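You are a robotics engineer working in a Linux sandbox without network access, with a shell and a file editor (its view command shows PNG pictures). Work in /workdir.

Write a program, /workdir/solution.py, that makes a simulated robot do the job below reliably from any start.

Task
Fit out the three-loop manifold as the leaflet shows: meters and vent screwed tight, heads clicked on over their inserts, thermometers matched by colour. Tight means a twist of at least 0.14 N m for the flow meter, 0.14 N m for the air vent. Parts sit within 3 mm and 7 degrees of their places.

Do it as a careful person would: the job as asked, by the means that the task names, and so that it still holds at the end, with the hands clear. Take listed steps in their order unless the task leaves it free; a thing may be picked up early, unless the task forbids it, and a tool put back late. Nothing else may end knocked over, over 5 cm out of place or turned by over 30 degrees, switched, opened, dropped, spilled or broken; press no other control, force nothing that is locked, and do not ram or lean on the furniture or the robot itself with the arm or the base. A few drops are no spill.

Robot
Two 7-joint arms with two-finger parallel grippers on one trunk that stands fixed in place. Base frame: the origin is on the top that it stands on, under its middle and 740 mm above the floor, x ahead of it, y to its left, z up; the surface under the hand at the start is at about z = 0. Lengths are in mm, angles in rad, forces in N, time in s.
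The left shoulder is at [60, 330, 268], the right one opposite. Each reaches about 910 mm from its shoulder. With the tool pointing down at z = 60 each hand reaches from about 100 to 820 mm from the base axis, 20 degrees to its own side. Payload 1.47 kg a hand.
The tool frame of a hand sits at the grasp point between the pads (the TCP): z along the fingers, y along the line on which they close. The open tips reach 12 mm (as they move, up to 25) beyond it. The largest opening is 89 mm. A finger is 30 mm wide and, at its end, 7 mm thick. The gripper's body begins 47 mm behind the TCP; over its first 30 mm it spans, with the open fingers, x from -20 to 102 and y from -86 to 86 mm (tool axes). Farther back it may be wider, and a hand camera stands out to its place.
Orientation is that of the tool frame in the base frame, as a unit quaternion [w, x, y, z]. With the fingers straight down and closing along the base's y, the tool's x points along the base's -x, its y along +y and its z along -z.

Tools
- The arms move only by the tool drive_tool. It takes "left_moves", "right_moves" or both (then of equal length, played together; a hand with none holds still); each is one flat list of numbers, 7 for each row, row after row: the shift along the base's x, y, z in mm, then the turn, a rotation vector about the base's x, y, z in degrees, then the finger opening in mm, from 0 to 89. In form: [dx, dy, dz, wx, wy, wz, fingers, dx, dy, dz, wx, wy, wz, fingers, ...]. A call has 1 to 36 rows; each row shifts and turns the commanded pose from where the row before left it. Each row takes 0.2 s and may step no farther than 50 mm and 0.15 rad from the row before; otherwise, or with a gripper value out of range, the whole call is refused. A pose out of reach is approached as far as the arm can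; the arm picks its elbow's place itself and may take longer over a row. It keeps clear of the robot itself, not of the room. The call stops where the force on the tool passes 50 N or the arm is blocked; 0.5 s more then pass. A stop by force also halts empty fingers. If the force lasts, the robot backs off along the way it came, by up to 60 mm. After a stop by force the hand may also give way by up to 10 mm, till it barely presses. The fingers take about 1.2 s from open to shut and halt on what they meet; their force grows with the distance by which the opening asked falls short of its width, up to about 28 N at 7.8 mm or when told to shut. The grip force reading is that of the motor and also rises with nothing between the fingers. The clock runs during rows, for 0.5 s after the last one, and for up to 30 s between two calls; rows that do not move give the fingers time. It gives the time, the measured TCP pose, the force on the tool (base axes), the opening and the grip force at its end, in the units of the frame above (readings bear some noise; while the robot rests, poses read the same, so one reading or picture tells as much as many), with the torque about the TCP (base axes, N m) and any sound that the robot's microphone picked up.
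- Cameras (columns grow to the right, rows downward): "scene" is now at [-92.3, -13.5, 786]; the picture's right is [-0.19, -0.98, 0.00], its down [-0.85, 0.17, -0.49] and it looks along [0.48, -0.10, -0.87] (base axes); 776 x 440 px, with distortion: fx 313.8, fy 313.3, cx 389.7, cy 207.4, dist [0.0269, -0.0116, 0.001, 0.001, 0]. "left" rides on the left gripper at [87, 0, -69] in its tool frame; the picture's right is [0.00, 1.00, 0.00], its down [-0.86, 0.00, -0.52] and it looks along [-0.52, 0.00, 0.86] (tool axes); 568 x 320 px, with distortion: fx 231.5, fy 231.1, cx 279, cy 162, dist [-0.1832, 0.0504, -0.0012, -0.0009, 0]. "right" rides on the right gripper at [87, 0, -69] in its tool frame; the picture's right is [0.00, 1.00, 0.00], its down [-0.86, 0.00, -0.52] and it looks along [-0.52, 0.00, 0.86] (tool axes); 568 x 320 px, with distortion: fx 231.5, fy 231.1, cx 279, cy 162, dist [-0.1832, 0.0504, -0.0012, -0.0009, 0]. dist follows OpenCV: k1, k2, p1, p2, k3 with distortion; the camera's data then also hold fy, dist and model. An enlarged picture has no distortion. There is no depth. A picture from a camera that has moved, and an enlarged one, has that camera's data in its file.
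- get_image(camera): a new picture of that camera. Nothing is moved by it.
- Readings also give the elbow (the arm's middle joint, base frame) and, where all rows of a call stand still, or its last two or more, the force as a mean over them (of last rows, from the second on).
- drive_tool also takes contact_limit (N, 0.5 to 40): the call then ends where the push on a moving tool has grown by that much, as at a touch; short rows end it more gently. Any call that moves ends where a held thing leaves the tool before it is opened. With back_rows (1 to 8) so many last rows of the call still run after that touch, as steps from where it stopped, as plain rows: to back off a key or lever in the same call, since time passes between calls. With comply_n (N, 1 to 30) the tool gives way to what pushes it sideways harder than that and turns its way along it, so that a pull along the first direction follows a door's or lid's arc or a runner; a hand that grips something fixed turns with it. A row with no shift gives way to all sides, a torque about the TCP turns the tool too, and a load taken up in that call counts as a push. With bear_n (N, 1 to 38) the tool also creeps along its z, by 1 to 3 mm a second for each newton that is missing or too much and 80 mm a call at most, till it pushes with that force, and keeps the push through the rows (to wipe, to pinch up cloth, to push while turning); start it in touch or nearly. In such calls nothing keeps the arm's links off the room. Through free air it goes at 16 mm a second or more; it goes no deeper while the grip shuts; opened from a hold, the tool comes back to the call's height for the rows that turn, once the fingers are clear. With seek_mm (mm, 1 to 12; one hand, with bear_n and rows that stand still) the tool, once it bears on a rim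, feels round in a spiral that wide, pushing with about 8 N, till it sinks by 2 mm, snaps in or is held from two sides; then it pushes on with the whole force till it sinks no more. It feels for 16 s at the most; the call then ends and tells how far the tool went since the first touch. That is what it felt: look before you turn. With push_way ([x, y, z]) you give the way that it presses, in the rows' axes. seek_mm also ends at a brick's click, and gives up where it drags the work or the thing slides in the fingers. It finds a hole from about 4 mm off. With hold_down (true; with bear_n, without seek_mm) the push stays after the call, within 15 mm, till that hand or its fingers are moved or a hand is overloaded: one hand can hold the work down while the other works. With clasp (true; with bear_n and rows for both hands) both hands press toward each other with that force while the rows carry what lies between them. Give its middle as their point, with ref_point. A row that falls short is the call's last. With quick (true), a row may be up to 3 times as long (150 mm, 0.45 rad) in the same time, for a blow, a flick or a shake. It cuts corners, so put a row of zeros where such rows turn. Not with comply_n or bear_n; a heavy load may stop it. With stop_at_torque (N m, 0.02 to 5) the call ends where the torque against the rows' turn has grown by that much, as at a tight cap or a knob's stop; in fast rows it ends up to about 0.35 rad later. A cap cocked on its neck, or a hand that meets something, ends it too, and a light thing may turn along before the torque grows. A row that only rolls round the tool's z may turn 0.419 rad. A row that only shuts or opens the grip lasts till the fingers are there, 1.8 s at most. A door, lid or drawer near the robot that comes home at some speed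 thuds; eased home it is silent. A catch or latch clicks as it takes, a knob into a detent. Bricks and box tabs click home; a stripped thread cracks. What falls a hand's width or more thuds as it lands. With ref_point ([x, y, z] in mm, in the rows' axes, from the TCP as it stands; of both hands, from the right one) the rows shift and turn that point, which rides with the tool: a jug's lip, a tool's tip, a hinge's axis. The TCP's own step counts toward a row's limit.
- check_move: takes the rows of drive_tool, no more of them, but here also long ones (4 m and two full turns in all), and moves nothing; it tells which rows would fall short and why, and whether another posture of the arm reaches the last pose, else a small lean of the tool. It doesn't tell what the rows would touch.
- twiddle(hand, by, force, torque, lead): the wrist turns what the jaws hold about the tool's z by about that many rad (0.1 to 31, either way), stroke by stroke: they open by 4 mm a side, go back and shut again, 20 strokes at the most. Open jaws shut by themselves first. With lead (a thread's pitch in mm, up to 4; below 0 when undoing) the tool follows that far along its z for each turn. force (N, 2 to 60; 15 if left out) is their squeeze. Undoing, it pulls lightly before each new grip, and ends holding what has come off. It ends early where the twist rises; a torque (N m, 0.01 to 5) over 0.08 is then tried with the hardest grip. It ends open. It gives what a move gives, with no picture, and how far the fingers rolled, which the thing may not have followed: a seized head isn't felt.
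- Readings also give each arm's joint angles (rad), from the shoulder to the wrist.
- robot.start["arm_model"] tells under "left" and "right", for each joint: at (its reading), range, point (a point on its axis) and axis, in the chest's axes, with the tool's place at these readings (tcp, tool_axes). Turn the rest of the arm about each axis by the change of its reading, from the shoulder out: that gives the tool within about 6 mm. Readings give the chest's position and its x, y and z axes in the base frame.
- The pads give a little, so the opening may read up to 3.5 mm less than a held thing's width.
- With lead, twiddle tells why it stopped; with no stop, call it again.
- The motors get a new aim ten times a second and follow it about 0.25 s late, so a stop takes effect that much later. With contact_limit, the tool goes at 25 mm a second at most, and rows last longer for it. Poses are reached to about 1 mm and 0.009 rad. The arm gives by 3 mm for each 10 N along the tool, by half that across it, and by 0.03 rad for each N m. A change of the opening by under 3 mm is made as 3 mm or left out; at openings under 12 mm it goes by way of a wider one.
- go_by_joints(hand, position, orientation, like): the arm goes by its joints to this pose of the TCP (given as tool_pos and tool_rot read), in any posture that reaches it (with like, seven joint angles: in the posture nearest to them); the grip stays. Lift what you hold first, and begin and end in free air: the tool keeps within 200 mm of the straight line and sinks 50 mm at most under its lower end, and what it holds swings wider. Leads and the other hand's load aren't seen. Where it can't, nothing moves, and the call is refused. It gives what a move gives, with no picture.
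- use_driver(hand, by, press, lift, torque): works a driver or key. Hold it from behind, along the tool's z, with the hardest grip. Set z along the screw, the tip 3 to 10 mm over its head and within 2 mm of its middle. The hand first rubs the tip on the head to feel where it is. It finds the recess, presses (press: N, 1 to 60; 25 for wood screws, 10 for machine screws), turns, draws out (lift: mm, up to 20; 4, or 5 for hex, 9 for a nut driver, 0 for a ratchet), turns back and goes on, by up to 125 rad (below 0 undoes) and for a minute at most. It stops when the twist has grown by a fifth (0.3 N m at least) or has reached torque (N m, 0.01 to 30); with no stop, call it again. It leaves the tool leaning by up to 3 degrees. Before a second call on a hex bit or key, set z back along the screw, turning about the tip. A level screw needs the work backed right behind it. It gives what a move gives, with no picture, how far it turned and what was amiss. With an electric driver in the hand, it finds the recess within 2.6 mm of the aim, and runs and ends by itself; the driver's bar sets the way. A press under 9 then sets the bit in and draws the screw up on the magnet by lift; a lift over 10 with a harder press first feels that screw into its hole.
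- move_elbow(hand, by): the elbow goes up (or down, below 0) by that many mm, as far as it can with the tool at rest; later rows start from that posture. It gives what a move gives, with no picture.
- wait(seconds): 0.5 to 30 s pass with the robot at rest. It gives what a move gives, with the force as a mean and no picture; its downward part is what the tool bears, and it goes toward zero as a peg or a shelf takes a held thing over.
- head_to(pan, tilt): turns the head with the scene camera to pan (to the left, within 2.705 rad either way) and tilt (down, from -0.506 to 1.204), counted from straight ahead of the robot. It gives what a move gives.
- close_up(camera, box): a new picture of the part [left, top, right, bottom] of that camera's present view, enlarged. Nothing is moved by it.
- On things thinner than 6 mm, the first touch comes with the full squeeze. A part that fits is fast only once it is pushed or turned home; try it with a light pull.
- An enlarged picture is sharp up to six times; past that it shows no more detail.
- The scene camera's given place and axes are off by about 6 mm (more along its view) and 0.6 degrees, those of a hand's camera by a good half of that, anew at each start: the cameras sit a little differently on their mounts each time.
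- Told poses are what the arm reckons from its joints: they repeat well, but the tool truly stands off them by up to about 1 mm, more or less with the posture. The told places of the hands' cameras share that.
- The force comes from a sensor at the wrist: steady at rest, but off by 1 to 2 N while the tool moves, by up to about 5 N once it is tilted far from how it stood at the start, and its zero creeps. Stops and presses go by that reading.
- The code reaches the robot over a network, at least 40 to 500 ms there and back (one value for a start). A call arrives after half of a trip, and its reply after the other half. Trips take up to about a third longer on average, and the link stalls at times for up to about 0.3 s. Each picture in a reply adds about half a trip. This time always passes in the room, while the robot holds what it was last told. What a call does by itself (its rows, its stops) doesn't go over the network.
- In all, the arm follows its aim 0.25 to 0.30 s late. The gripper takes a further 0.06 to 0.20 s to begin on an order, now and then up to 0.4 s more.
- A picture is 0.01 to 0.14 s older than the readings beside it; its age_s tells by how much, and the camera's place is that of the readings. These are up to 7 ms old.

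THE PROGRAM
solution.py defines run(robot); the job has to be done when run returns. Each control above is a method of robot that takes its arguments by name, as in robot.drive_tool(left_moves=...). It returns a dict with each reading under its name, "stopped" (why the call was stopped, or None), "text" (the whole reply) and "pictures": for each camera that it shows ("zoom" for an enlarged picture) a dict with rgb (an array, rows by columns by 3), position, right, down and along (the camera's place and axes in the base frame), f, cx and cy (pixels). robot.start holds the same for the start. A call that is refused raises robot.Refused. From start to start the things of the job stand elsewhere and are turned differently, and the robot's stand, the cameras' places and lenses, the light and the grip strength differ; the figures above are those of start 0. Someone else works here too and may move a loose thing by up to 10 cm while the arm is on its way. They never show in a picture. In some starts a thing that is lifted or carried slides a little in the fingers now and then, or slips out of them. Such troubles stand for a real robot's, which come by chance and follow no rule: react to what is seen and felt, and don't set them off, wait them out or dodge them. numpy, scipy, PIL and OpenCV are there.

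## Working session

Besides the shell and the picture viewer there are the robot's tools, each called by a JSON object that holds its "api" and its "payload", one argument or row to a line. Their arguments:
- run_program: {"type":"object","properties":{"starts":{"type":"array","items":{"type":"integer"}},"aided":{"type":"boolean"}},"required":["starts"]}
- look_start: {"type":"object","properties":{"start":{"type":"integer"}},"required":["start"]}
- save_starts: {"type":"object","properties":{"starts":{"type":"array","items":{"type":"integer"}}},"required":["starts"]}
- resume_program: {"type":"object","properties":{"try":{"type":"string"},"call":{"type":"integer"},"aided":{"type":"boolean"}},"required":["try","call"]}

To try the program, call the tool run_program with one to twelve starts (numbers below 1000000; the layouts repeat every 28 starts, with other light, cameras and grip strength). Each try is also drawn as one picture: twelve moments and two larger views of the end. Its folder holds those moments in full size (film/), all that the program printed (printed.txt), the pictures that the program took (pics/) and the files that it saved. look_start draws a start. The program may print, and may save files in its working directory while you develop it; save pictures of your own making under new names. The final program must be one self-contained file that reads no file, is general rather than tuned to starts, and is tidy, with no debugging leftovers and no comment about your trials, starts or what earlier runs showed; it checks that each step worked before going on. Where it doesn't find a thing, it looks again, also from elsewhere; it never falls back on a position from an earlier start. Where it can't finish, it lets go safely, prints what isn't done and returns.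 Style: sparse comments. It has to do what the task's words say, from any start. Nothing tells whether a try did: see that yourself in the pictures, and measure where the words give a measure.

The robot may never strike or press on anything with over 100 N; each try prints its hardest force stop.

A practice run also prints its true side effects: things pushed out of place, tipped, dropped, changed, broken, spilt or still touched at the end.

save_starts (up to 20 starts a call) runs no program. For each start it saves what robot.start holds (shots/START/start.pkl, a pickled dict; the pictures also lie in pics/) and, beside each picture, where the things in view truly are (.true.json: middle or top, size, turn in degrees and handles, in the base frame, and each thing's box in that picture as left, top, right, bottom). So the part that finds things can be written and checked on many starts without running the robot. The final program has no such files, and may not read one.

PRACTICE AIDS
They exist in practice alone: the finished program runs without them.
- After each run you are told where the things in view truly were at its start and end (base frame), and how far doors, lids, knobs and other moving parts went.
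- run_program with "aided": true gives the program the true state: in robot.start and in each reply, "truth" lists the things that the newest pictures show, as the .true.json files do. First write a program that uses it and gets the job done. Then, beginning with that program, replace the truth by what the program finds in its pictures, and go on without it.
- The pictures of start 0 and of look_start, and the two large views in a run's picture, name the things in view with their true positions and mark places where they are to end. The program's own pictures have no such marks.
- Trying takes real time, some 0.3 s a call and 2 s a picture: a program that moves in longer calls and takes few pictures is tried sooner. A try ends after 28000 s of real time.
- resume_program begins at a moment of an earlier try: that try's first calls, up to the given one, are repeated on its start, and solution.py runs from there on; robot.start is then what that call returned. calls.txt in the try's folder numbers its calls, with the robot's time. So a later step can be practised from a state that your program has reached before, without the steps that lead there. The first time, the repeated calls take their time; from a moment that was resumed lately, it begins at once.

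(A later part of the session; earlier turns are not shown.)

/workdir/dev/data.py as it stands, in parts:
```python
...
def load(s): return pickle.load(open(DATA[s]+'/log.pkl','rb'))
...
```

View /workdir/runs/042_start564/film.png

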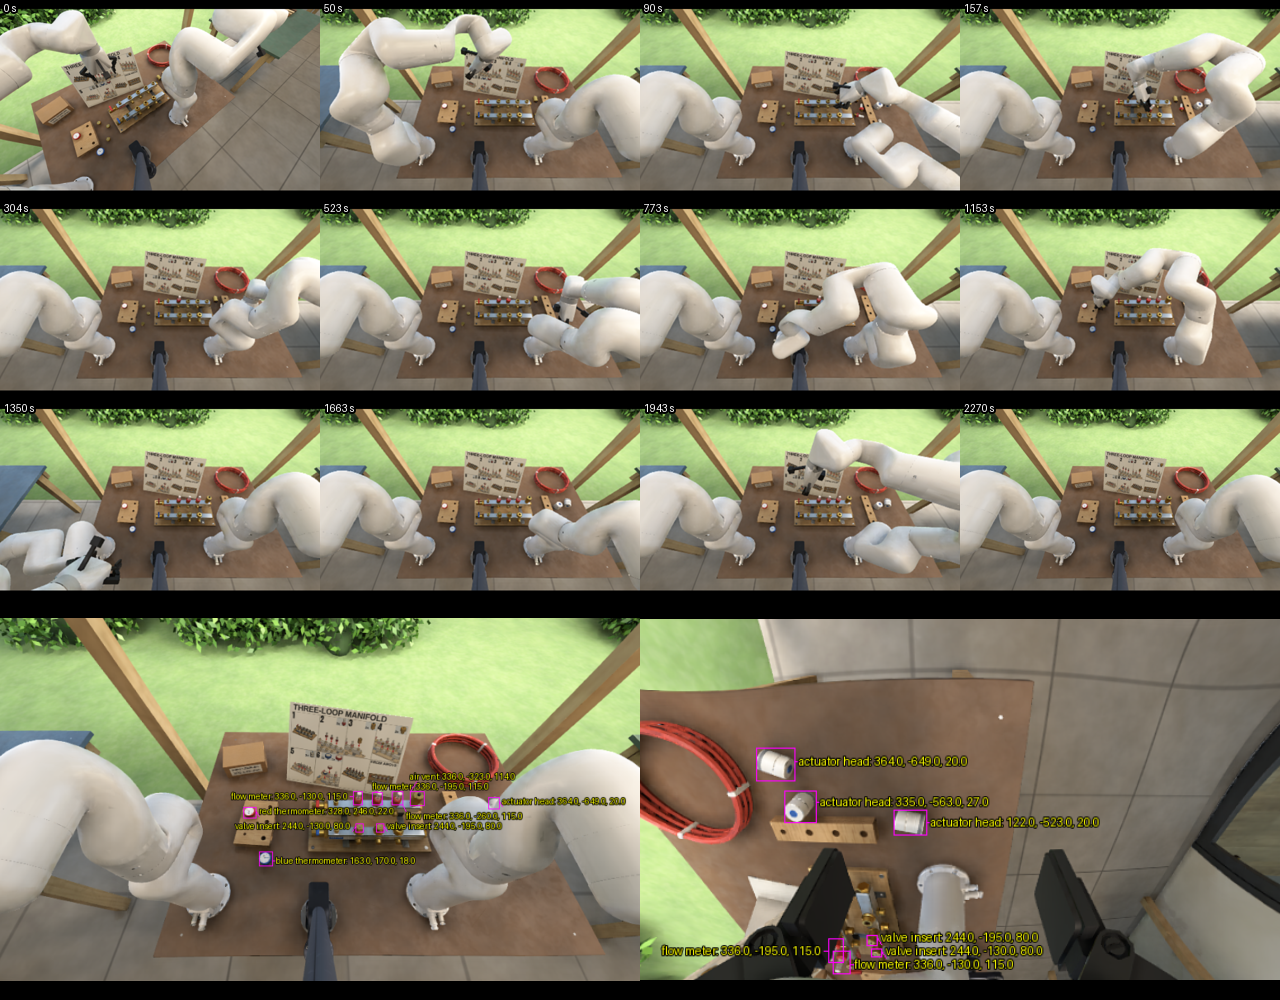

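```bash
cd /workdir; awk '$2>1090 && $2<1260' runs/042_start564/calls.txt | tr '\n' ';' | cut -c1-3000; echo; ls runs/042_start564/pics | grep png | tr '\n' ' ' | cut -c1-2500; ls runs/042_start564/pics | wc -l; cat runs/042_start564/pics/$(ls runs/042_start564/pics | grep json | sed -n 60p)
```

```text
472 1093.1 s drive_tool;473 1093.1 s close_up;474 1094.1 s check_move;475 1096.6 s drive_tool;476 1098.2 s wait;477 1098.5 s check_move;478 1100.0 s drive_tool;479 1103.5 s drive_tool;480 1105.7 s go_by_joints;481 1109.7 s drive_tool;482 1111.9 s go_by_joints;483 1112.0 s check_move;484 1115.1 s drive_tool;485 1116.3 s go_by_joints;486 1119.2 s drive_tool;487 1119.3 s close_up;488 1119.5 s check_move;489 1121.2 s drive_tool;490 1121.2 s close_up;491 1123.3 s drive_tool;492 1123.4 s check_move;493 1126.6 s drive_tool;494 1127.6 s go_by_joints;495 1131.8 s drive_tool;496 1133.6 s go_by_joints;497 1134.0 s check_move;498 1137.1 s drive_tool;499 1138.6 s go_by_joints;500 1141.8 s drive_tool;501 1143.1 s go_by_joints;502 1145.6 s drive_tool;503 1145.7 s check_move;504 1145.8 s close_up;505 1147.4 s drive_tool;506 1153.0 s drive_tool;507 1154.3 s drive_tool;508 1158.0 s drive_tool;509 1158.0 s close_up;510 1159.0 s check_move;511 1161.6 s drive_tool;512 1163.4 s drive_tool;513 1165.1 s drive_tool;514 1166.2 s go_by_joints;515 1166.2 s check_move;516 1168.5 s drive_tool;517 1168.5 s close_up;518 1169.7 s drive_tool;519 1173.4 s drive_tool;520 1174.8 s drive_tool;521 1175.6 s drive_tool;522 1176.4 s drive_tool;523 1177.2 s drive_tool;524 1178.0 s drive_tool;525 1178.8 s drive_tool;526 1179.6 s drive_tool;527 1180.4 s drive_tool;528 1181.2 s drive_tool;529 1182.1 s drive_tool;530 1183.1 s drive_tool;531 1186.8 s drive_tool;532 1189.1 s drive_tool;533 1189.2 s check_move;534 1190.0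 s drive_tool;535 1190.0 s check_move;536 1192.5 s drive_tool;537 1196.2 s drive_tool;538 1196.9 s drive_tool;539 1197.7 s drive_tool;540 1198.5 s drive_tool;541 1199.3 s drive_tool;542 1200.1 s drive_tool;543 1200.9 s drive_tool;544 1201.7 s drive_tool;545 1202.4 s drive_tool;546 1203.2 s drive_tool;547 1204.0 s drive_tool;548 1204.8 s drive_tool;549 1206.5 s drive_tool;550 1207.7 s drive_tool;551 1208.5 s drive_tool;552 1212.5 s drive_tool;553 1215.9 s drive_tool;554 1216.1 s check_move;555 1219.0 s drive_tool;556 1220.2 s go_by_joints;557 1223.0 s drive_tool;558 1224.3 s go_by_joints;559 1224.3 s check_move;560 1228.1 s drive_tool;561 1230.0 s go_by_joints;562 1232.4 s drive_tool;563 1233.5 s go_by_joints;564 1233.5 s close_up;565 1233.8 s check_move;566 1235.0 s drive_tool;567 1236.0 s go_by_joints;568 1236.1 s close_up;569 1236.2 s check_move;570 1239.5 s drive_tool;571 1240.7 s go_by_joints;572 1243.7 s drive_tool;573 1244.9 s go_by_joints;574 1245.0 s check_move;575 1248.4 s drive_tool;576 1249.6 s go_by_joints;577 1253.2 s drive_tool;578 1254.3 s go_by_joints;579 1256.5 s drive_tool;580 1256.6 s close_up;581 1256.9 s check_move;582 1258.1 s drive_tool;583 1258.2 s close_up;584 1258.4 s check_move;

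000_left.png 000_right.png 000_scene.png 011_zoom.png 021_zoom.png 024_zoom.png 028_zoom.png 031_zoom.png 038_zoom.png 042_zoom.png 045_zoom.png 050_zoom.png 053_zoom.png 058_zoom.png 061_zoom.png 066_zoom.png 075_zoom.png 079_zoom.png 084_zoom.png 087_zoom.png 092_zoom.png 095_zoom.png 099_zoom.png 1001_zoom.png 1004_zoom.png 1007_zoom.png 1010_zoom.png 1019_zoom.png 1023_zoom.png 1028_zoom.png 1035_zoom.png 1038_zoom.png 103_zoom.png 1042_zoom.png 1046_zoom.png 1052_zoom.png 1056_zoom.png 1059_zoom.png 1063_zoom.png 1067_zoom.png 106_zoom.png 1070_zoom.png 1073_zoom.png 1080_zoom.png 1084_zoom.png 1088_zoom.png 1091_zoom.png 1100_zoom.png 110_zoom.png 1111_zoom.png 1120_zoom.png 1124_zoom.png 1127_zoom.png 1130_zoom.png 1134_zoom.png 1138_zoom.png 1141_zoom.png 114_zoom.png 1152_zoom.png 1155_zoom.png 1160_zoom.png 1163_zoom.png 1166_zoom.png 1169_zoom.png 1173_zoom.png 1176_zoom.png 117_zoom.png 1184_zoom.png 1190_zoom.png 1193_zoom.png 1197_zoom.png 1200_zoom.png 1204_zoom.png 1210_zoom.png 1214_zoom.png 1218_zoom.png 1222_zoom.png 1225_zoom.png 1228_zoom.png 1232_zoom.png 1236_zoom.png 1239_zoom.png 1243_zoom.png 1246_zoom.png 124_zoom.png 1255_zoom.png 1259_zoom.png 1270_zoom.png 1279_zoom.png 1283_zoom.png 1286_zoom.png 1289_zoom.png 1293_zoom.png 1297_zoom.png 1300_zoom.png 1304_zoom.png 130_zoom.png 1316_zoom.png 1320_zoom.png 1323_zoom.png 1326_zoom.png 1329_zoom.png 1332_zoom.png 1336_zoom.png 1339_zoom.png 1347_zoom.png 1351_zoom.png 1357_zoom.png 1364_zoom.png 1367_zoom.png 1370_zoom.png 1373_zoom.png 1379_zoom.png 1383_zoom.png 1387_zoom.png 1390_zoom.png 1393_zoom.png 1396_zoom.png 1400_zoom.png 1404_zoom.png 1408_zoom.png 1411_zoom.png 142_zoom.png 171_zoom.png 174_zoom.png 180_zoom.png 186_zoom.png 195_zoom.png 202_zoom.png 232_zoom.png 235_zoom.png 240_zoom.png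 258_zoom.png 261_zoom.png 267_zoom.png 272_zoom.png 280_zoom.png 311_zoom.png 314_zoom.png 319_zoom.png 324_zoom.png 350_zoom.png 354_zoom.png 371_zoom.png 377_zoom.png 387_zoom.png 419_zoom.png 423_zoom.png 437_zoom.png 442_zoom.png 448_zoom.png 498_zoom.png 501_zoom.png 515_zoom.png 521_zoom.png 535_zoom.png 538_zoom.png 552_zoom.png 558_zoom.png 566_zoom.png 614_zoom.png 618_zoom.png 630_zoom.png 633_zoom.png 642_zoom.png 647_zoom.png 651_zoom.png 654_zoom.png 657_zoom.png 668_zoom.png 671_zoom.png 674_zoom.png 678_zoom.png 681_zoom.png 684_zoom.png 692_zoom.png 695_zoom.png 702_zoom.png 706_zoom.png 710_zoom.png 713_zoom.png 720_zoom.png 724_zoom.png 727_zoom.png 733_zoom.png 7
482
{"position": [286.2, 36.1, 392.4], "right": [0.9986, 0.0532, -0.0025], "down": [0.0509, -0.9393, 0.3391], "along": [0.0158, -0.3387, -0.9408], "f": 430.8, "cx": 282.3, "cy": 158.3, "age_s": 0.044}
```

```bash
cd /workdir; grep -n wait runs/042_start564/calls.txt; python3 - <<'E'
import cv2,json,numpy as np,glob
d='runs/042_start564/pics/'
ims=[]
for n in (448,498,501,515,521,535,538,552,558):
    im=cv2.imread(f'{d}{n}_zoom.png'); j=json.load(open(f'{d}{n}_zoom.json'))
    print(n,j['position'],j['along'])
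    im=cv2.resize(im,(426,240)); cv2.putText(im,str(n),(5,20),0,0.7,(0,255,0),2); ims.append(im)
cv2.imwrite('/tmp/m.png',np.vstack([np.hstack(ims[i:i+3]) for i in (0,3,6)]))
E
awk '$2>1030 && $2<1100' runs/042_start564/calls.txt | tr '\n' ';' | cut -c1-3000
```

```text
476:476 1098.2 s wait
448 [326.2, -106.6, 206.3] [-0.4995, -0.131, -0.8564]
498 [292.7, 60.4, 298.3] [-0.3043, 0.1645, -0.9382]
501 [149.7, 14.5, 284.2] [0.1792, 0.3319, -0.9261]
515 [236.3, 189.8, 179.4] [-0.2094, -0.4801, -0.8519]
521 [236.1, 189.9, 179.3] [-0.2169, -0.473, -0.8539]
535 [331.9, 113.8, 316.5] [0.0001, 0.0001, -1.0]
538 [319.7, 5.9, 285.0] [0.0453, 0.3686, -0.9285]
552 [393.0, 175.5, 179.4] [-0.3677, -0.369, -0.8536]
558 [392.9, 174.8, 179.2] [-0.3712, -0.3655, -0.8536]
440 1032.2 s drive_tool;441 1032.4 s check_move;442 1035.7 s drive_tool;443 1037.9 s go_by_joints;444 1040.9 s drive_tool;445 1042.2 s go_by_joints;446 1042.3 s check_move;447 1046.2 s drive_tool;448 1048.3 s go_by_joints;449 1050.9 s drive_tool;450 1051.9 s go_by_joints;451 1052.0 s close_up;452 1052.2 s check_move;453 1055.3 s drive_tool;454 1055.4 s close_up;455 1057.6 s drive_tool;456 1057.7 s check_move;457 1061.3 s drive_tool;458 1062.5 s go_by_joints;459 1066.9 s drive_tool;460 1069.0 s go_by_joints;461 1069.4 s check_move;462 1072.5 s drive_tool;463 1074.0 s go_by_joints;464 1077.3 s drive_tool;465 1078.6 s go_by_joints;466 1081.0 s drive_tool;467 1081.1 s check_move;468 1081.1 s close_up;469 1082.7 s drive_tool;470 1088.3 s drive_tool;471 1089.5 s drive_tool;472 1093.1 s drive_tool;473 1093.1 s close_up;474 1094.1 s check_move;475 1096.6 s drive_tool;476 1098.2 s wait;477 1098.5 s check_move;
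```

{"api": "run_program", "payload": {
  "starts": [572,573,574,575,576,577,578,579,580,581,582,583]
}}

```text
start 572: the program ran to its end; ended at 2217 s after 1112 calls; force stops 1, the hardest at 50 N; side effects: none; picture: runs/043_start572/film.png
truly, at the start (base frame, mm): valve insert middle [305.0, 462.0, 27.0], turned -90.0 degrees; valve insert middle [382.0, 400.0, 15.0], turned -15.0 degrees; red thermometer middle [351.0, 580.0, 18.0], turned -7.0 degrees; actuator head middle [396.0, -268.0, 27.0], turned -51.0 degrees; flow meter middle [184.0, -140.0, 14.0], turned -87.0 degrees; actuator head middle [277.0, -268.0, 20.0], turned -158.0 degrees; flow meter middle [291.0, -114.0, 13.0], turned -3.0 degrees; actuator head middle [134.0, -228.0, 20.0], turned 71.0 degrees; flow meter middle [331.0, -168.0, 45.0], turned -88.0 degrees; air vent middle [377.0, -124.0, 16.0], turned -92.0 degrees; manifold leaflet middle [605.0, 98.0, 133.0], turned -88.0 degrees; valve holder middle [305.0, 498.0, 12.0], turned -90.0 degrees; staple carton middle [570.0, 600.0, 35.0], turned -78.0 degrees; meter holder middle [303.0, -169.0, 12.0], turned -88.0 degrees
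truly, at the end (base frame, mm): valve insert middle [245.0, 170.0, 81.0], turned 161.0 degrees; valve insert middle [244.0, 40.0, 80.0], turned -154.0 degrees; blue thermometer middle [244.0, 242.0, 78.0], turned 169.0 degrees; red thermometer middle [336.0, 242.0, 98.0], turned 91.0 degrees; actuator head middle [244.0, 40.0, 91.0], turned 76.0 degrees; flow meter middle [336.0, 40.0, 115.0], turned 0.0 degrees; actuator head middle [244.0, 170.0, 91.0], turned 64.0 degrees; flow meter middle [336.0, 105.0, 115.0], turned -52.0 degrees; actuator head middle [244.0, 105.0, 91.0], turned -179.0 degrees; flow meter middle [336.0, 170.0, 115.0], turned -154.0 degrees; air vent middle [336.0, -23.0, 114.0], turned 155.0 degrees
flow meter: the left hand did not get up: stopped in row 6 (left hand): the held thing left the tool
valve insert: the fingers shut to 0 mm, not on the part as planned
The manifold is fitted out.

start 573: the program ran to its end; ended at 1863 s after 920 calls; force stops 0; side effects: none; picture: runs/043_start573/film.png
truly, at the start (base frame, mm): valve insert middle [176.0, 25.0, 15.0], turned -32.0 degrees; valve insert middle [254.0, 125.0, 27.0], turned -89.0 degrees; valve insert middle [354.0, 108.0, 15.0], turned -109.0 degrees; blue thermometer middle [98.0, 157.0, 18.0], turned -114.0 degrees; red thermometer middle [213.0, 251.0, 20.0], turned 6.0 degrees; actuator head middle [334.0, -684.0, 20.0], turned -10.0 degrees; flow meter middle [99.0, -581.0, 14.0], turned 71.0 degrees; actuator head middle [246.0, -713.0, 20.0], turned 162.0 degrees; flow meter middle [153.0, -631.0, 13.0], turned 1.0 degrees; actuator head middle [119.0, -704.0, 20.0], turned 108.0 degrees; flow meter middle [261.0, -462.0, 14.0],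 turned -140.0 degrees; air vent middle [256.0, -608.0, 16.0], turned -152.0 degrees; manifold leaflet middle [593.0, -174.0, 133.0], turned -87.0 degrees; meter holder middle [261.0, -535.0, 12.0], turned -88.0 degrees; valve holder middle [253.0, 161.0, 12.0], turned -89.0 degrees
truly, at the end (base frame, mm): valve insert middle [194.0, -310.0, 80.0], turned 130.0 degrees; valve insert middle [194.0, -245.0, 80.0], turned 102.0 degrees; blue thermometer middle [194.0, -108.0, 78.0], turned -63.0 degrees; red thermometer middle [286.0, -108.0, 98.0], turned 14.0 degrees; actuator head middle [194.0, -310.0, 91.0], turned -14.0 degrees; flow meter middle [286.0, -180.0, 115.0], turned 28.0 degrees; actuator head middle [194.0, -245.0, 91.0], turned 105.0 degrees; flow meter middle [286.0, -310.0, 115.0], turned 161.0 degrees; actuator head middle [194.0, -180.0, 91.0], turned 109.0 degrees; flow meter middle [286.0, -245.0, 115.0], turned -10.0 degrees; air vent middle [286.0, -373.0, 114.0], turned 54.0 degrees
flow meter: it slipped out of the fingers
valve insert: it slipped out of the fingers
valve insert: the left arm has no free way
The manifold is fitted out.

start 574: the program ran to its end; ended at 2131 s after 912 calls; force stops 0; side effects: none; picture: runs/043_start574/film.png
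truly, at the start (base frame, mm): valve insert middle [211.0, 68.0, 15.0], turned 79.0 degrees; valve insert middle [269.0, 74.0, 15.0], turned -156.0 degrees; valve insert middle [361.0, 89.0, 15.0], turned 177.0 degrees; blue thermometer middle [262.0, 231.0, 22.0], turned -91.0 degrees; red thermometer middle [427.0, 195.0, 20.0], turned -87.0 degrees; actuator head middle [332.0, -601.0, 20.0], turned -104.0 degrees; flow meter middle [144.0, -535.0, 14.0], turned 137.0 degrees; actuator head middle [223.0, -727.0, 20.0], turned -128.0 degrees; flow meter middle [266.0, -439.0, 45.0], turned -100.0 degrees; actuator head middle [105.0, -636.0, 20.0], turned 48.0 degrees; flow meter middle [310.0, -494.0, 14.0], turned -108.0 degrees; air vent middle [354.0, -406.0, 16.0], turned -124.0 degrees; manifold leaflet middle [564.0, -73.0, 133.0], turned -90.0 degrees; valve holder middle [311.0, 200.0, 12.0], turned -91.0 degrees
truly, at the end (base frame, mm): valve insert middle [244.0, -130.0, 80.0], turned 157.0 degrees; valve insert middle [244.0, -260.0, 80.0], turned -176.0 degrees; blue thermometer middle [244.0, -58.0, 78.0], turned -160.0 degrees; red thermometer middle [336.0, -58.0, 98.0], turned 102.0 degrees; actuator head middle [244.0, -130.0, 91.0], turned 75.0 degrees; flow meter middle [336.0, -130.0, 115.0], turned -84.0 degrees; actuator head middle [244.0, -195.0, 91.0], turned 94.0 degrees; flow meter middle [336.0, -260.0, 115.0], turned -123.0 degrees; actuator head middle [244.0, -260.0, 91.0], turned -76.0 degrees; flow meter middle [336.0, -195.0, 115.0], turned -75.0 degrees; air vent middle [336.0, -323.0, 114.0], turned 20.0 degrees
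valve insert: it slipped out of the fingers
The manifold is fitted out.

start 575: the program ran to its end; ended at 1959 s after 937 calls; force stops 0; side effects: none; picture: runs/043_start575/film.png
truly, at the start (base frame, mm): valve insert middle [126.0, 456.0, 15.0], turned -29.0 degrees; valve insert middle [190.0, 391.0, 15.0], turned 68.0 degrees; valve insert middle [297.0, 474.0, 15.0], turned -65.0 degrees; blue thermometer middle [69.0, 533.0, 18.0], turned -65.0 degrees; red thermometer middle [240.0, 605.0, 21.0], turned 107.0 degrees; actuator head middle [383.0, -389.0, 20.0], turned 81.0 degrees; flow meter middle [143.0, -211.0, 14.0], turned 103.0 degrees; actuator head middle [292.0, -247.0, 20.0], turned -160.0 degrees; flow meter middle [227.0, -141.0, 45.0], turned -87.0 degrees; actuator head middle [265.0, -323.0, 20.0], turned -145.0 degrees; flow meter middle [245.0, -102.0, 14.0], turned -96.0 degrees; air vent middle [350.0, -134.0, 44.0], turned -87.0 degrees; manifold leaflet middle [601.0, 212.0, 133.0], turned -77.0 degrees; meter holder middle [259.0, -139.0, 12.0], turned -87.0 degrees; valve holder middle [288.0, 545.0, 12.0], turned -84.0 degrees
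truly, at the end (base frame, mm): valve insert middle [244.0, 170.0, 80.0], turned -145.0 degrees; valve insert middle [244.0, 105.0, 80.0], turned 35.0 degrees; valve insert middle [244.0, 40.0, 80.0], turned 36.0 degrees; blue thermometer middle [244.0, 242.0, 78.0], turned 89.0 degrees; red thermometer middle [336.0, 242.0, 98.0], turned 7.0 degrees; actuator head middle [244.0, 170.0, 91.0], turned -165.0 degrees; flow meter middle [336.0, 170.0, 115.0], turned -61.0 degrees; actuator head middle [244.0, 40.0, 91.0], turned 176.0 degrees; flow meter middle [336.0, 105.0, 115.0], turned -35.0 degrees; actuator head middle [244.0, 105.0, 91.0], turned 86.0 degrees; flow meter middle [336.0, 40.0, 115.0], turned -26.0 degrees; air vent middle [336.0, -23.0, 114.0], turned -102.0 degrees
The manifold is fitted out.

start 576: the program ran to its end; ended at 1979 s after 905 calls; force stops 1, the hardest at 50 N; side effects: none; picture: runs/043_start576/film.png
truly, at the start (base frame, mm): valve insert middle [148.0, 511.0, 15.0], turned 176.0 degrees; valve insert middle [290.0, 464.0, 27.0], turned -90.0 degrees; valve insert middle [326.0, 419.0, 15.0], turned 165.0 degrees; blue thermometer middle [231.0, 611.0, 18.0], turned -139.0 degrees; red thermometer middle [323.0, 586.0, 18.0], turned 6.0 degrees; actuator head middle [402.0, -302.0, 20.0], turned -59.0 degrees; flow meter middle [162.0, -118.0, 14.0], turned -175.0 degrees; actuator head middle [288.0, -310.0, 27.0], turned -69.0 degrees; flow meter middle [223.0, -131.0, 14.0], turned 36.0 degrees; actuator head middle [113.0, -233.0, 20.0], turned -101.0 degrees; flow meter middle [273.0, -130.0, 14.0], turned 53.0 degrees; air vent middle [401.0, -122.0, 16.0], turned -77.0 degrees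; manifold leaflet middle [523.0, 167.0, 133.0], turned -87.0 degrees; valve holder middle [290.0, 500.0, 12.0], turned -90.0 degrees; meter holder middle [323.0, -185.0, 12.0], turned -85.0 degrees
truly, at the end (base frame, mm): valve insert middle [244.0, 41.0, 80.0], turned 8.0 degrees; valve insert middle [244.0, 105.0, 80.0], turned 99.0 degrees; valve insert middle [244.0, 170.0, 80.0], turned 16.0 degrees; blue thermometer middle [244.0, 242.0, 78.0], turned -149.0 degrees; red thermometer middle [336.0, 242.0, 98.0], turned -4.0 degrees; actuator head middle [244.0, 170.0, 91.0], turned -168.0 degrees; flow meter middle [336.0, 170.0, 115.0], turned -121.0 degrees; actuator head middle [244.0, 105.0, 91.0], turned 68.0 degrees; flow meter middle [336.0, 40.0, 115.0], turned 149.0 degrees; actuator head middle [244.0, 40.0, 91.0], turned -12.0 degrees; flow meter middle [336.0, 105.0, 115.0], turned 66.0 degrees; air vent middle [336.0, -23.0, 114.0], turned -28.0 degrees
valve insert: the fingers shut to 0 mm, not on the part as planned
valve insert: it slipped out of the fingers
The manifold is fitted out.

start 577: the program ran to its end; ended at 1915 s after 874 calls; force stops 1, the hardest at 50 N; side effects: none; picture: runs/043_start577/film.png
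truly, at the start (base frame, mm): valve insert middle [174.0, 466.0, 15.0], turned 141.0 degrees; valve insert middle [287.0, 363.0, 15.0], turned 41.0 degrees; valve insert middle [409.0, 446.0, 15.0], turned 50.0 degrees; blue thermometer middle [228.0, 549.0, 20.0], turned -176.0 degrees; red thermometer middle [424.0, 542.0, 18.0], turned 57.0 degrees; actuator head middle [385.0, -338.0, 20.0], turned 155.0 degrees; flow meter middle [206.0, -143.0, 14.0], turned 80.0 degrees; actuator head middle [307.0, -423.0, 20.0], turned 94.0 degrees; flow meter middle [268.0, -190.0, 45.0], turned -79.0 degrees; actuator head middle [240.0, -316.0, 20.0], turned -69.0 degrees; flow meter middle [327.0, -179.0, 45.0], turned -79.0 degrees; air vent middle [359.0, -125.0, 28.0], turned 24.0 degrees; valve holder middle [290.0, 450.0, 12.0], turned -90.0 degrees; staple carton middle [570.0, 550.0, 35.0], turned -78.0 degrees; manifold leaflet middle [541.0, 17.0, 133.0], turned -89.0 degrees; meter holder middle [299.0, -184.0, 12.0], turned -79.0 degrees
truly, at the end (base frame, mm): valve insert middle [244.0, -10.0, 80.0], turned 172.0 degrees; valve insert middle [244.0, 120.0, 80.0], turned 99.0 degrees; blue thermometer middle [244.0, 192.0, 78.0], turned -85.0 degrees; red thermometer middle [336.0, 192.0, 98.0], turned -62.0 degrees; actuator head middle [244.0, 55.0, 91.0], turned -135.0 degrees; flow meter middle [336.0, -10.0, 115.0], turned 12.0 degrees; actuator head middle [244.0, -10.0, 91.0], turned 0.0 degrees; flow meter middle [336.0, 55.0, 115.0], turned -86.0 degrees; actuator head middle [244.0, 120.0, 91.0], turned 74.0 degrees; flow meter middle [336.0, 120.0, 115.0], turned 57.0 degrees; air vent middle [336.0, -73.0, 114.0], turned -71.0 degrees
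air vent: it is caught under something
The manifold is fitted out.

start 578: the program ran to its end; ended at 1943 s after 883 calls; force stops 1, the hardest at 50 N; side effects: none; picture: runs/043_start578/film.png
truly, at the start (base frame, mm): valve insert middle [195.0, 123.0, 15.0], turned 93.0 degrees; valve insert middle [272.0, 101.0, 15.0], turned 150.0 degrees; valve insert middle [360.0, 80.0, 15.0], turned -35.0 degrees; blue thermometer middle [279.0, 332.0, 18.0], turned 61.0 degrees; red thermometer middle [409.0, 208.0, 20.0], turned 93.0 degrees; actuator head middle [335.0, -652.0, 20.0], turned -169.0 degrees; flow meter middle [123.0, -513.0, 13.0], turned -171.0 degrees; actuator head middle [394.0, -584.0, 20.0], turned -179.0 degrees; flow meter middle [243.0, -388.0, 17.0], turned -59.0 degrees; actuator head middle [177.0, -552.0, 20.0], turned -128.0 degrees; flow meter middle [328.0, -407.0, 13.0], turned -16.0 degrees; air vent middle [373.0, -397.0, 17.0], turned -160.0 degrees; manifold leaflet middle [580.0, -103.0, 133.0], turned -88.0 degrees; valve holder middle [290.0, 200.0, 12.0], turned -90.0 degrees
truly, at the end (base frame, mm): valve insert middle [244.0, -130.0, 80.0], turned 93.0 degrees; valve insert middle [244.0, -195.0, 80.0], turned 49.0 degrees; blue thermometer middle [244.0, -57.0, 78.0], turned -79.0 degrees; red thermometer middle [336.0, -58.0, 98.0], turned -34.0 degrees; actuator head middle [244.0, -130.0, 91.0], turned 121.0 degrees; flow meter middle [336.0, -130.0, 115.0], turned 51.0 degrees; actuator head middle [244.0, -260.0, 91.0], turned 161.0 degrees; flow meter middle [336.0, -260.0, 115.0], turned -67.0 degrees; actuator head middle [244.0, -195.0, 91.0], turned -74.0 degrees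; flow meter middle [336.0, -195.0, 115.0], turned 57.0 degrees; air vent middle [336.0, -323.0, 114.0], turned -58.0 degrees
actuator head: it slipped out of the fingers
The manifold is fitted out.

start 579: the program ran to its end; ended at 2013 s after 854 calls; force stops 0; side effects: none; picture: runs/043_start579/film.png
truly, at the start (base frame, mm): valve insert middle [199.0, 14.0, 15.0], turned 116.0 degrees; valve insert middle [222.0, 64.0, 15.0], turned -151.0 degrees; valve insert middle [237.0, -117.0, 27.0], turned -176.0 degrees; blue thermometer middle [127.0, 185.0, 22.0], turned -81.0 degrees; red thermometer middle [342.0, 181.0, 18.0], turned 164.0 degrees; actuator head middle [257.0, -707.0, 20.0], turned -66.0 degrees; flow meter middle [75.0, -522.0, 14.0], turned 120.0 degrees; actuator head middle [358.0, -622.0, 27.0], turned -67.0 degrees; flow meter middle [220.0, -484.0, 14.0], turned -138.0 degrees; actuator head middle [55.0, -619.0, 20.0], turned 97.0 degrees; flow meter middle [284.0, -595.0, 14.0], turned -81.0 degrees; air vent middle [333.0, -498.0, 16.0], turned -170.0 degrees; manifold leaflet middle [505.0, -143.0, 133.0], turned -94.0 degrees; valve holder middle [181.0, 163.0, 12.0], turned -81.0 degrees; staple carton middle [520.0, 250.0, 35.0], turned -78.0 degrees; meter holder middle [260.0, -545.0, 12.0], turned -90.0 degrees
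truly, at the end (base frame, mm): blue thermometer middle [194.0, -108.0, 78.0], turned -104.0 degrees; red thermometer middle [286.0, -108.0, 98.0], turned 94.0 degrees; actuator head middle [194.0, -180.0, 91.0], turned 135.0 degrees; flow meter middle [286.0, -180.0, 115.0], turned -46.0 degrees; actuator head middle [194.0, -310.0, 91.0], turned -49.0 degrees; flow meter middle [286.0, -245.0, 115.0], turned -93.0 degrees; actuator head middle [194.0, -245.0, 91.0], turned 87.0 degrees; flow meter middle [286.0, -310.0, 115.0], turned -85.0 degrees; air vent middle [286.0, -373.0, 114.0], turned -70.0 degrees
The manifold is fitted out.

start 580: the program ran to its end; ended at 1823 s after 807 calls; force stops 0; side effects: none; picture: runs/043_start580/film.png
truly, at the start (base frame, mm): valve insert middle [128.0, 41.0, 15.0], turned 13.0 degrees; valve insert middle [208.0, -2.0, 15.0], turned 28.0 degrees; valve insert middle [294.0, -6.0, 15.0], turned -43.0 degrees; blue thermometer middle [247.0, 149.0, 22.0], turned -89.0 degrees; red thermometer middle [327.0, 151.0, 22.0], turned -89.0 degrees; actuator head middle [356.0, -634.0, 20.0], turned 9.0 degrees; flow meter middle [100.0, -497.0, 14.0], turned -45.0 degrees; actuator head middle [271.0, -662.0, 20.0], turned 146.0 degrees; flow meter middle [257.0, -487.0, 13.0], turned -18.0 degrees; actuator head middle [47.0, -612.0, 20.0], turned 83.0 degrees; flow meter middle [316.0, -476.0, 14.0], turned -46.0 degrees; air vent middle [351.0, -545.0, 44.0], turned -90.0 degrees; manifold leaflet middle [497.0, -228.0, 133.0], turned -95.0 degrees; valve holder middle [297.0, 120.0, 12.0], turned -89.0 degrees; staple carton middle [520.0, 250.0, 35.0], turned -78.0 degrees; meter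 holder middle [260.0, -545.0, 12.0], turned -90.0 degrees
truly, at the end (base frame, mm): blue thermometer middle [194.0, -108.0, 78.0], turned -56.0 degrees; red thermometer middle [286.0, -108.0, 98.0], turned -147.0 degrees; actuator head middle [194.0, -245.0, 91.0], turned 90.0 degrees; flow meter middle [286.0, -180.0, 115.0], turned 82.0 degrees; actuator head middle [194.0, -180.0, 91.0], turned 151.0 degrees; flow meter middle [286.0, -310.0, 115.0], turned -66.0 degrees; actuator head middle [194.0, -310.0, 91.0], turned -95.0 degrees; flow meter middle [286.0, -245.0, 115.0], turned -44.0 degrees; air vent middle [286.0, -373.0, 114.0], turned 45.0 degrees
actuator head: it does not go into the port
actuator head: it slipped out of the fingers
The manifold is fitted out.

start 581: the program ran to its end; ended at 2064 s after 1038 calls; force stops 0; side effects: none; picture: runs/043_start581/film.png
truly, at the start (base frame, mm): valve insert middle [159.0, 156.0, 15.0], turned 2.0 degrees; valve insert middle [314.0, 156.0, 27.0], turned -100.0 degrees; valve insert middle [438.0, 162.0, 11.0], turned -99.0 degrees; blue thermometer middle [34.0, 157.0, 18.0], turned -139.0 degrees; red thermometer middle [252.0, 337.0, 18.0], turned -155.0 degrees; actuator head middle [410.0, -590.0, 27.0], turned -101.0 degrees; flow meter middle [184.0, -435.0, 13.0], turned 0.0 degrees; actuator head middle [305.0, -563.0, 27.0], turned -85.0 degrees; flow meter middle [233.0, -445.0, 13.0], turned 144.0 degrees; actuator head middle [176.0, -612.0, 20.0], turned -55.0 degrees; flow meter middle [321.0, -393.0, 17.0], turned -122.0 degrees; air vent middle [393.0, -424.0, 16.0], turned -145.0 degrees; manifold leaflet middle [595.0, -47.0, 133.0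], turned -75.0 degrees; valve holder middle [321.0, 191.0, 12.0], turned -100.0 degrees; meter holder middle [310.0, -495.0, 12.0], turned -90.0 degrees
truly, at the end (base frame, mm): valve insert middle [244.0, -260.0, 80.0], turned 110.0 degrees; valve insert middle [244.0, -195.0, 80.0], turned -64.0 degrees; blue thermometer middle [244.0, -58.0, 78.0], turned -118.0 degrees; red thermometer middle [336.0, -58.0, 98.0], turned -106.0 degrees; actuator head middle [244.0, -195.0, 91.0], turned 29.0 degrees; flow meter middle [336.0, -130.0, 115.0], turned -8.0 degrees; actuator head middle [244.0, -130.0, 91.0], turned 93.0 degrees; flow meter middle [336.0, -195.0, 115.0], turned 34.0 degrees; actuator head middle [244.0, -260.0, 91.0], turned 162.0 degrees; flow meter middle [336.0, -260.0, 115.0], turned 137.0 degrees; air vent middle [336.0, -323.0, 114.0], turned -1.0 degrees
flow meter: the right arm has no free way
flow meter: the left hand did not get up: stopped in row 5 (left hand): the held thing left the tool
actuator head: the fingers shut to 0 mm, not on the part as planned
actuator head: it slipped out of the fingers
blue thermometer: the right arm has no free way
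The manifold is fitted out.

start 582: the program ran to its end; ended at 1912 s after 887 calls; force stops 2, the hardest at 50 N; side effects: none; picture: runs/043_start582/film.png
truly, at the start (base frame, mm): valve insert middle [368.0, 478.0, 27.0], turned -83.0 degrees; valve insert middle [316.0, 395.0, 15.0], turned 151.0 degrees; red thermometer middle [390.0, 547.0, 22.0], turned -83.0 degrees; actuator head middle [401.0, -278.0, 20.0], turned -78.0 degrees; flow meter middle [234.0, -94.0, 14.0], turned 93.0 degrees; actuator head middle [300.0, -270.0, 20.0], turned -18.0 degrees; flow meter middle [254.0, -190.0, 45.0], turned -91.0 degrees; actuator head middle [188.0, -300.0, 20.0], turned -52.0 degrees; flow meter middle [309.0, -116.0, 14.0], turned -27.0 degrees; air vent middle [360.0, -100.0, 16.0], turned 172.0 degrees; manifold leaflet middle [564.0, 134.0, 133.0], turned -81.0 degrees; valve holder middle [364.0, 513.0, 12.0], turned -83.0 degrees; staple carton middle [570.0, 600.0, 35.0], turned -78.0 degrees; meter holder middle [286.0, -190.0, 12.0], turned -91.0 degrees
truly, at the end (base frame, mm): valve insert middle [244.0, 105.0, 80.0], turned 20.0 degrees; valve insert middle [244.0, 40.0, 80.0], turned 63.0 degrees; blue thermometer middle [244.0, 242.0, 78.0], turned 77.0 degrees; red thermometer middle [336.0, 242.0, 98.0], turned 40.0 degrees; actuator head middle [244.0, 105.0, 91.0], turned -178.0 degrees; flow meter middle [336.0, 105.0, 115.0], turned -39.0 degrees; actuator head middle [244.0, 40.0, 91.0], turned 119.0 degrees; flow meter middle [336.0, 40.0, 115.0], turned -1.0 degrees; actuator head middle [244.0, 170.0, 91.0], turned -164.0 degrees; flow meter middle [336.0, 170.0, 115.0], turned -108.0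 degrees; air vent middle [336.0, -23.0, 114.0], turned -20.0 degrees
valve insert: it slipped out of the fingers
actuator head: the left arm cannot come down at [ 305. -271.   34.]
The manifold is fitted out.

start 583: the program ran to its end; ended at 2034 s after 839 calls; force stops 1, the hardest at 59 N; side effects: none; picture: runs/043_start583/film.png
truly, at the start (base frame, mm): valve insert middle [259.0, 413.0, 15.0], turned -17.0 degrees; valve insert middle [304.0, 428.0, 15.0], turned 89.0 degrees; valve insert middle [404.0, 503.0, 15.0], turned 66.0 degrees; blue thermometer middle [263.0, 590.0, 20.0], turned -3.0 degrees; red thermometer middle [385.0, 632.0, 18.0], turned -92.0 degrees; actuator head middle [322.0, -262.0, 27.0], turned -96.0 degrees; flow meter middle [140.0, -237.0, 14.0], turned -168.0 degrees; actuator head middle [341.0, -356.0, 20.0], turned 23.0 degrees; flow meter middle [239.0, -189.0, 14.0], turned 82.0 degrees; actuator head middle [248.0, -362.0, 20.0], turned -109.0 degrees; flow meter middle [314.0, -99.0, 14.0], turned 85.0 degrees; air vent middle [382.0, -88.0, 29.0], turned 125.0 degrees; manifold leaflet middle [606.0, 173.0, 133.0], turned -81.0 degrees; valve holder middle [290.0, 500.0, 12.0], turned -90.0 degrees; meter holder middle [280.0, -147.0, 12.0], turned -86.0 degrees
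truly, at the end (base frame, mm): valve insert middle [244.0, 105.0, 80.0], turned -160.0 degrees; valve insert middle [244.0, 40.0, 80.0], turned -146.0 degrees; valve insert middle [244.0, 170.0, 80.0], turned 38.0 degrees; blue thermometer middle [244.0, 242.0, 78.0], turned -123.0 degrees; red thermometer middle [336.0, 242.0, 98.0], turned 109.0 degrees; actuator head middle [244.0, 170.0, 91.0], turned -50.0 degrees; flow meter middle [336.0, 170.0, 115.0], turned -63.0 degrees; actuator head middle [244.0, 105.0, 91.0], turned 179.0 degrees; flow meter middle [336.0, 40.0, 115.0], turned -17.0 degrees; actuator head middle [244.0, 40.0, 91.0], turned 0.0 degrees; flow meter middle [336.0, 105.0, 115.0], turned -75.0 degrees; air vent middle [336.0, -23.0, 114.0], turned -70.0 degrees
The manifold is fitted out.
```

```bash
cd /workdir; cmp solution.py /tmp/final_v3.py && echo "solution.py is v3"; ls runs | tail -14; cat runs/043_start583/printed.txt
```

```text
solution.py is v3
042_start570
042_start571
043_start572
043_start573
043_start574
043_start575
043_start576
043_start577
043_start578
043_start579
043_start580
043_start581
043_start582
043_start583
The manifold is fitted out.
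```

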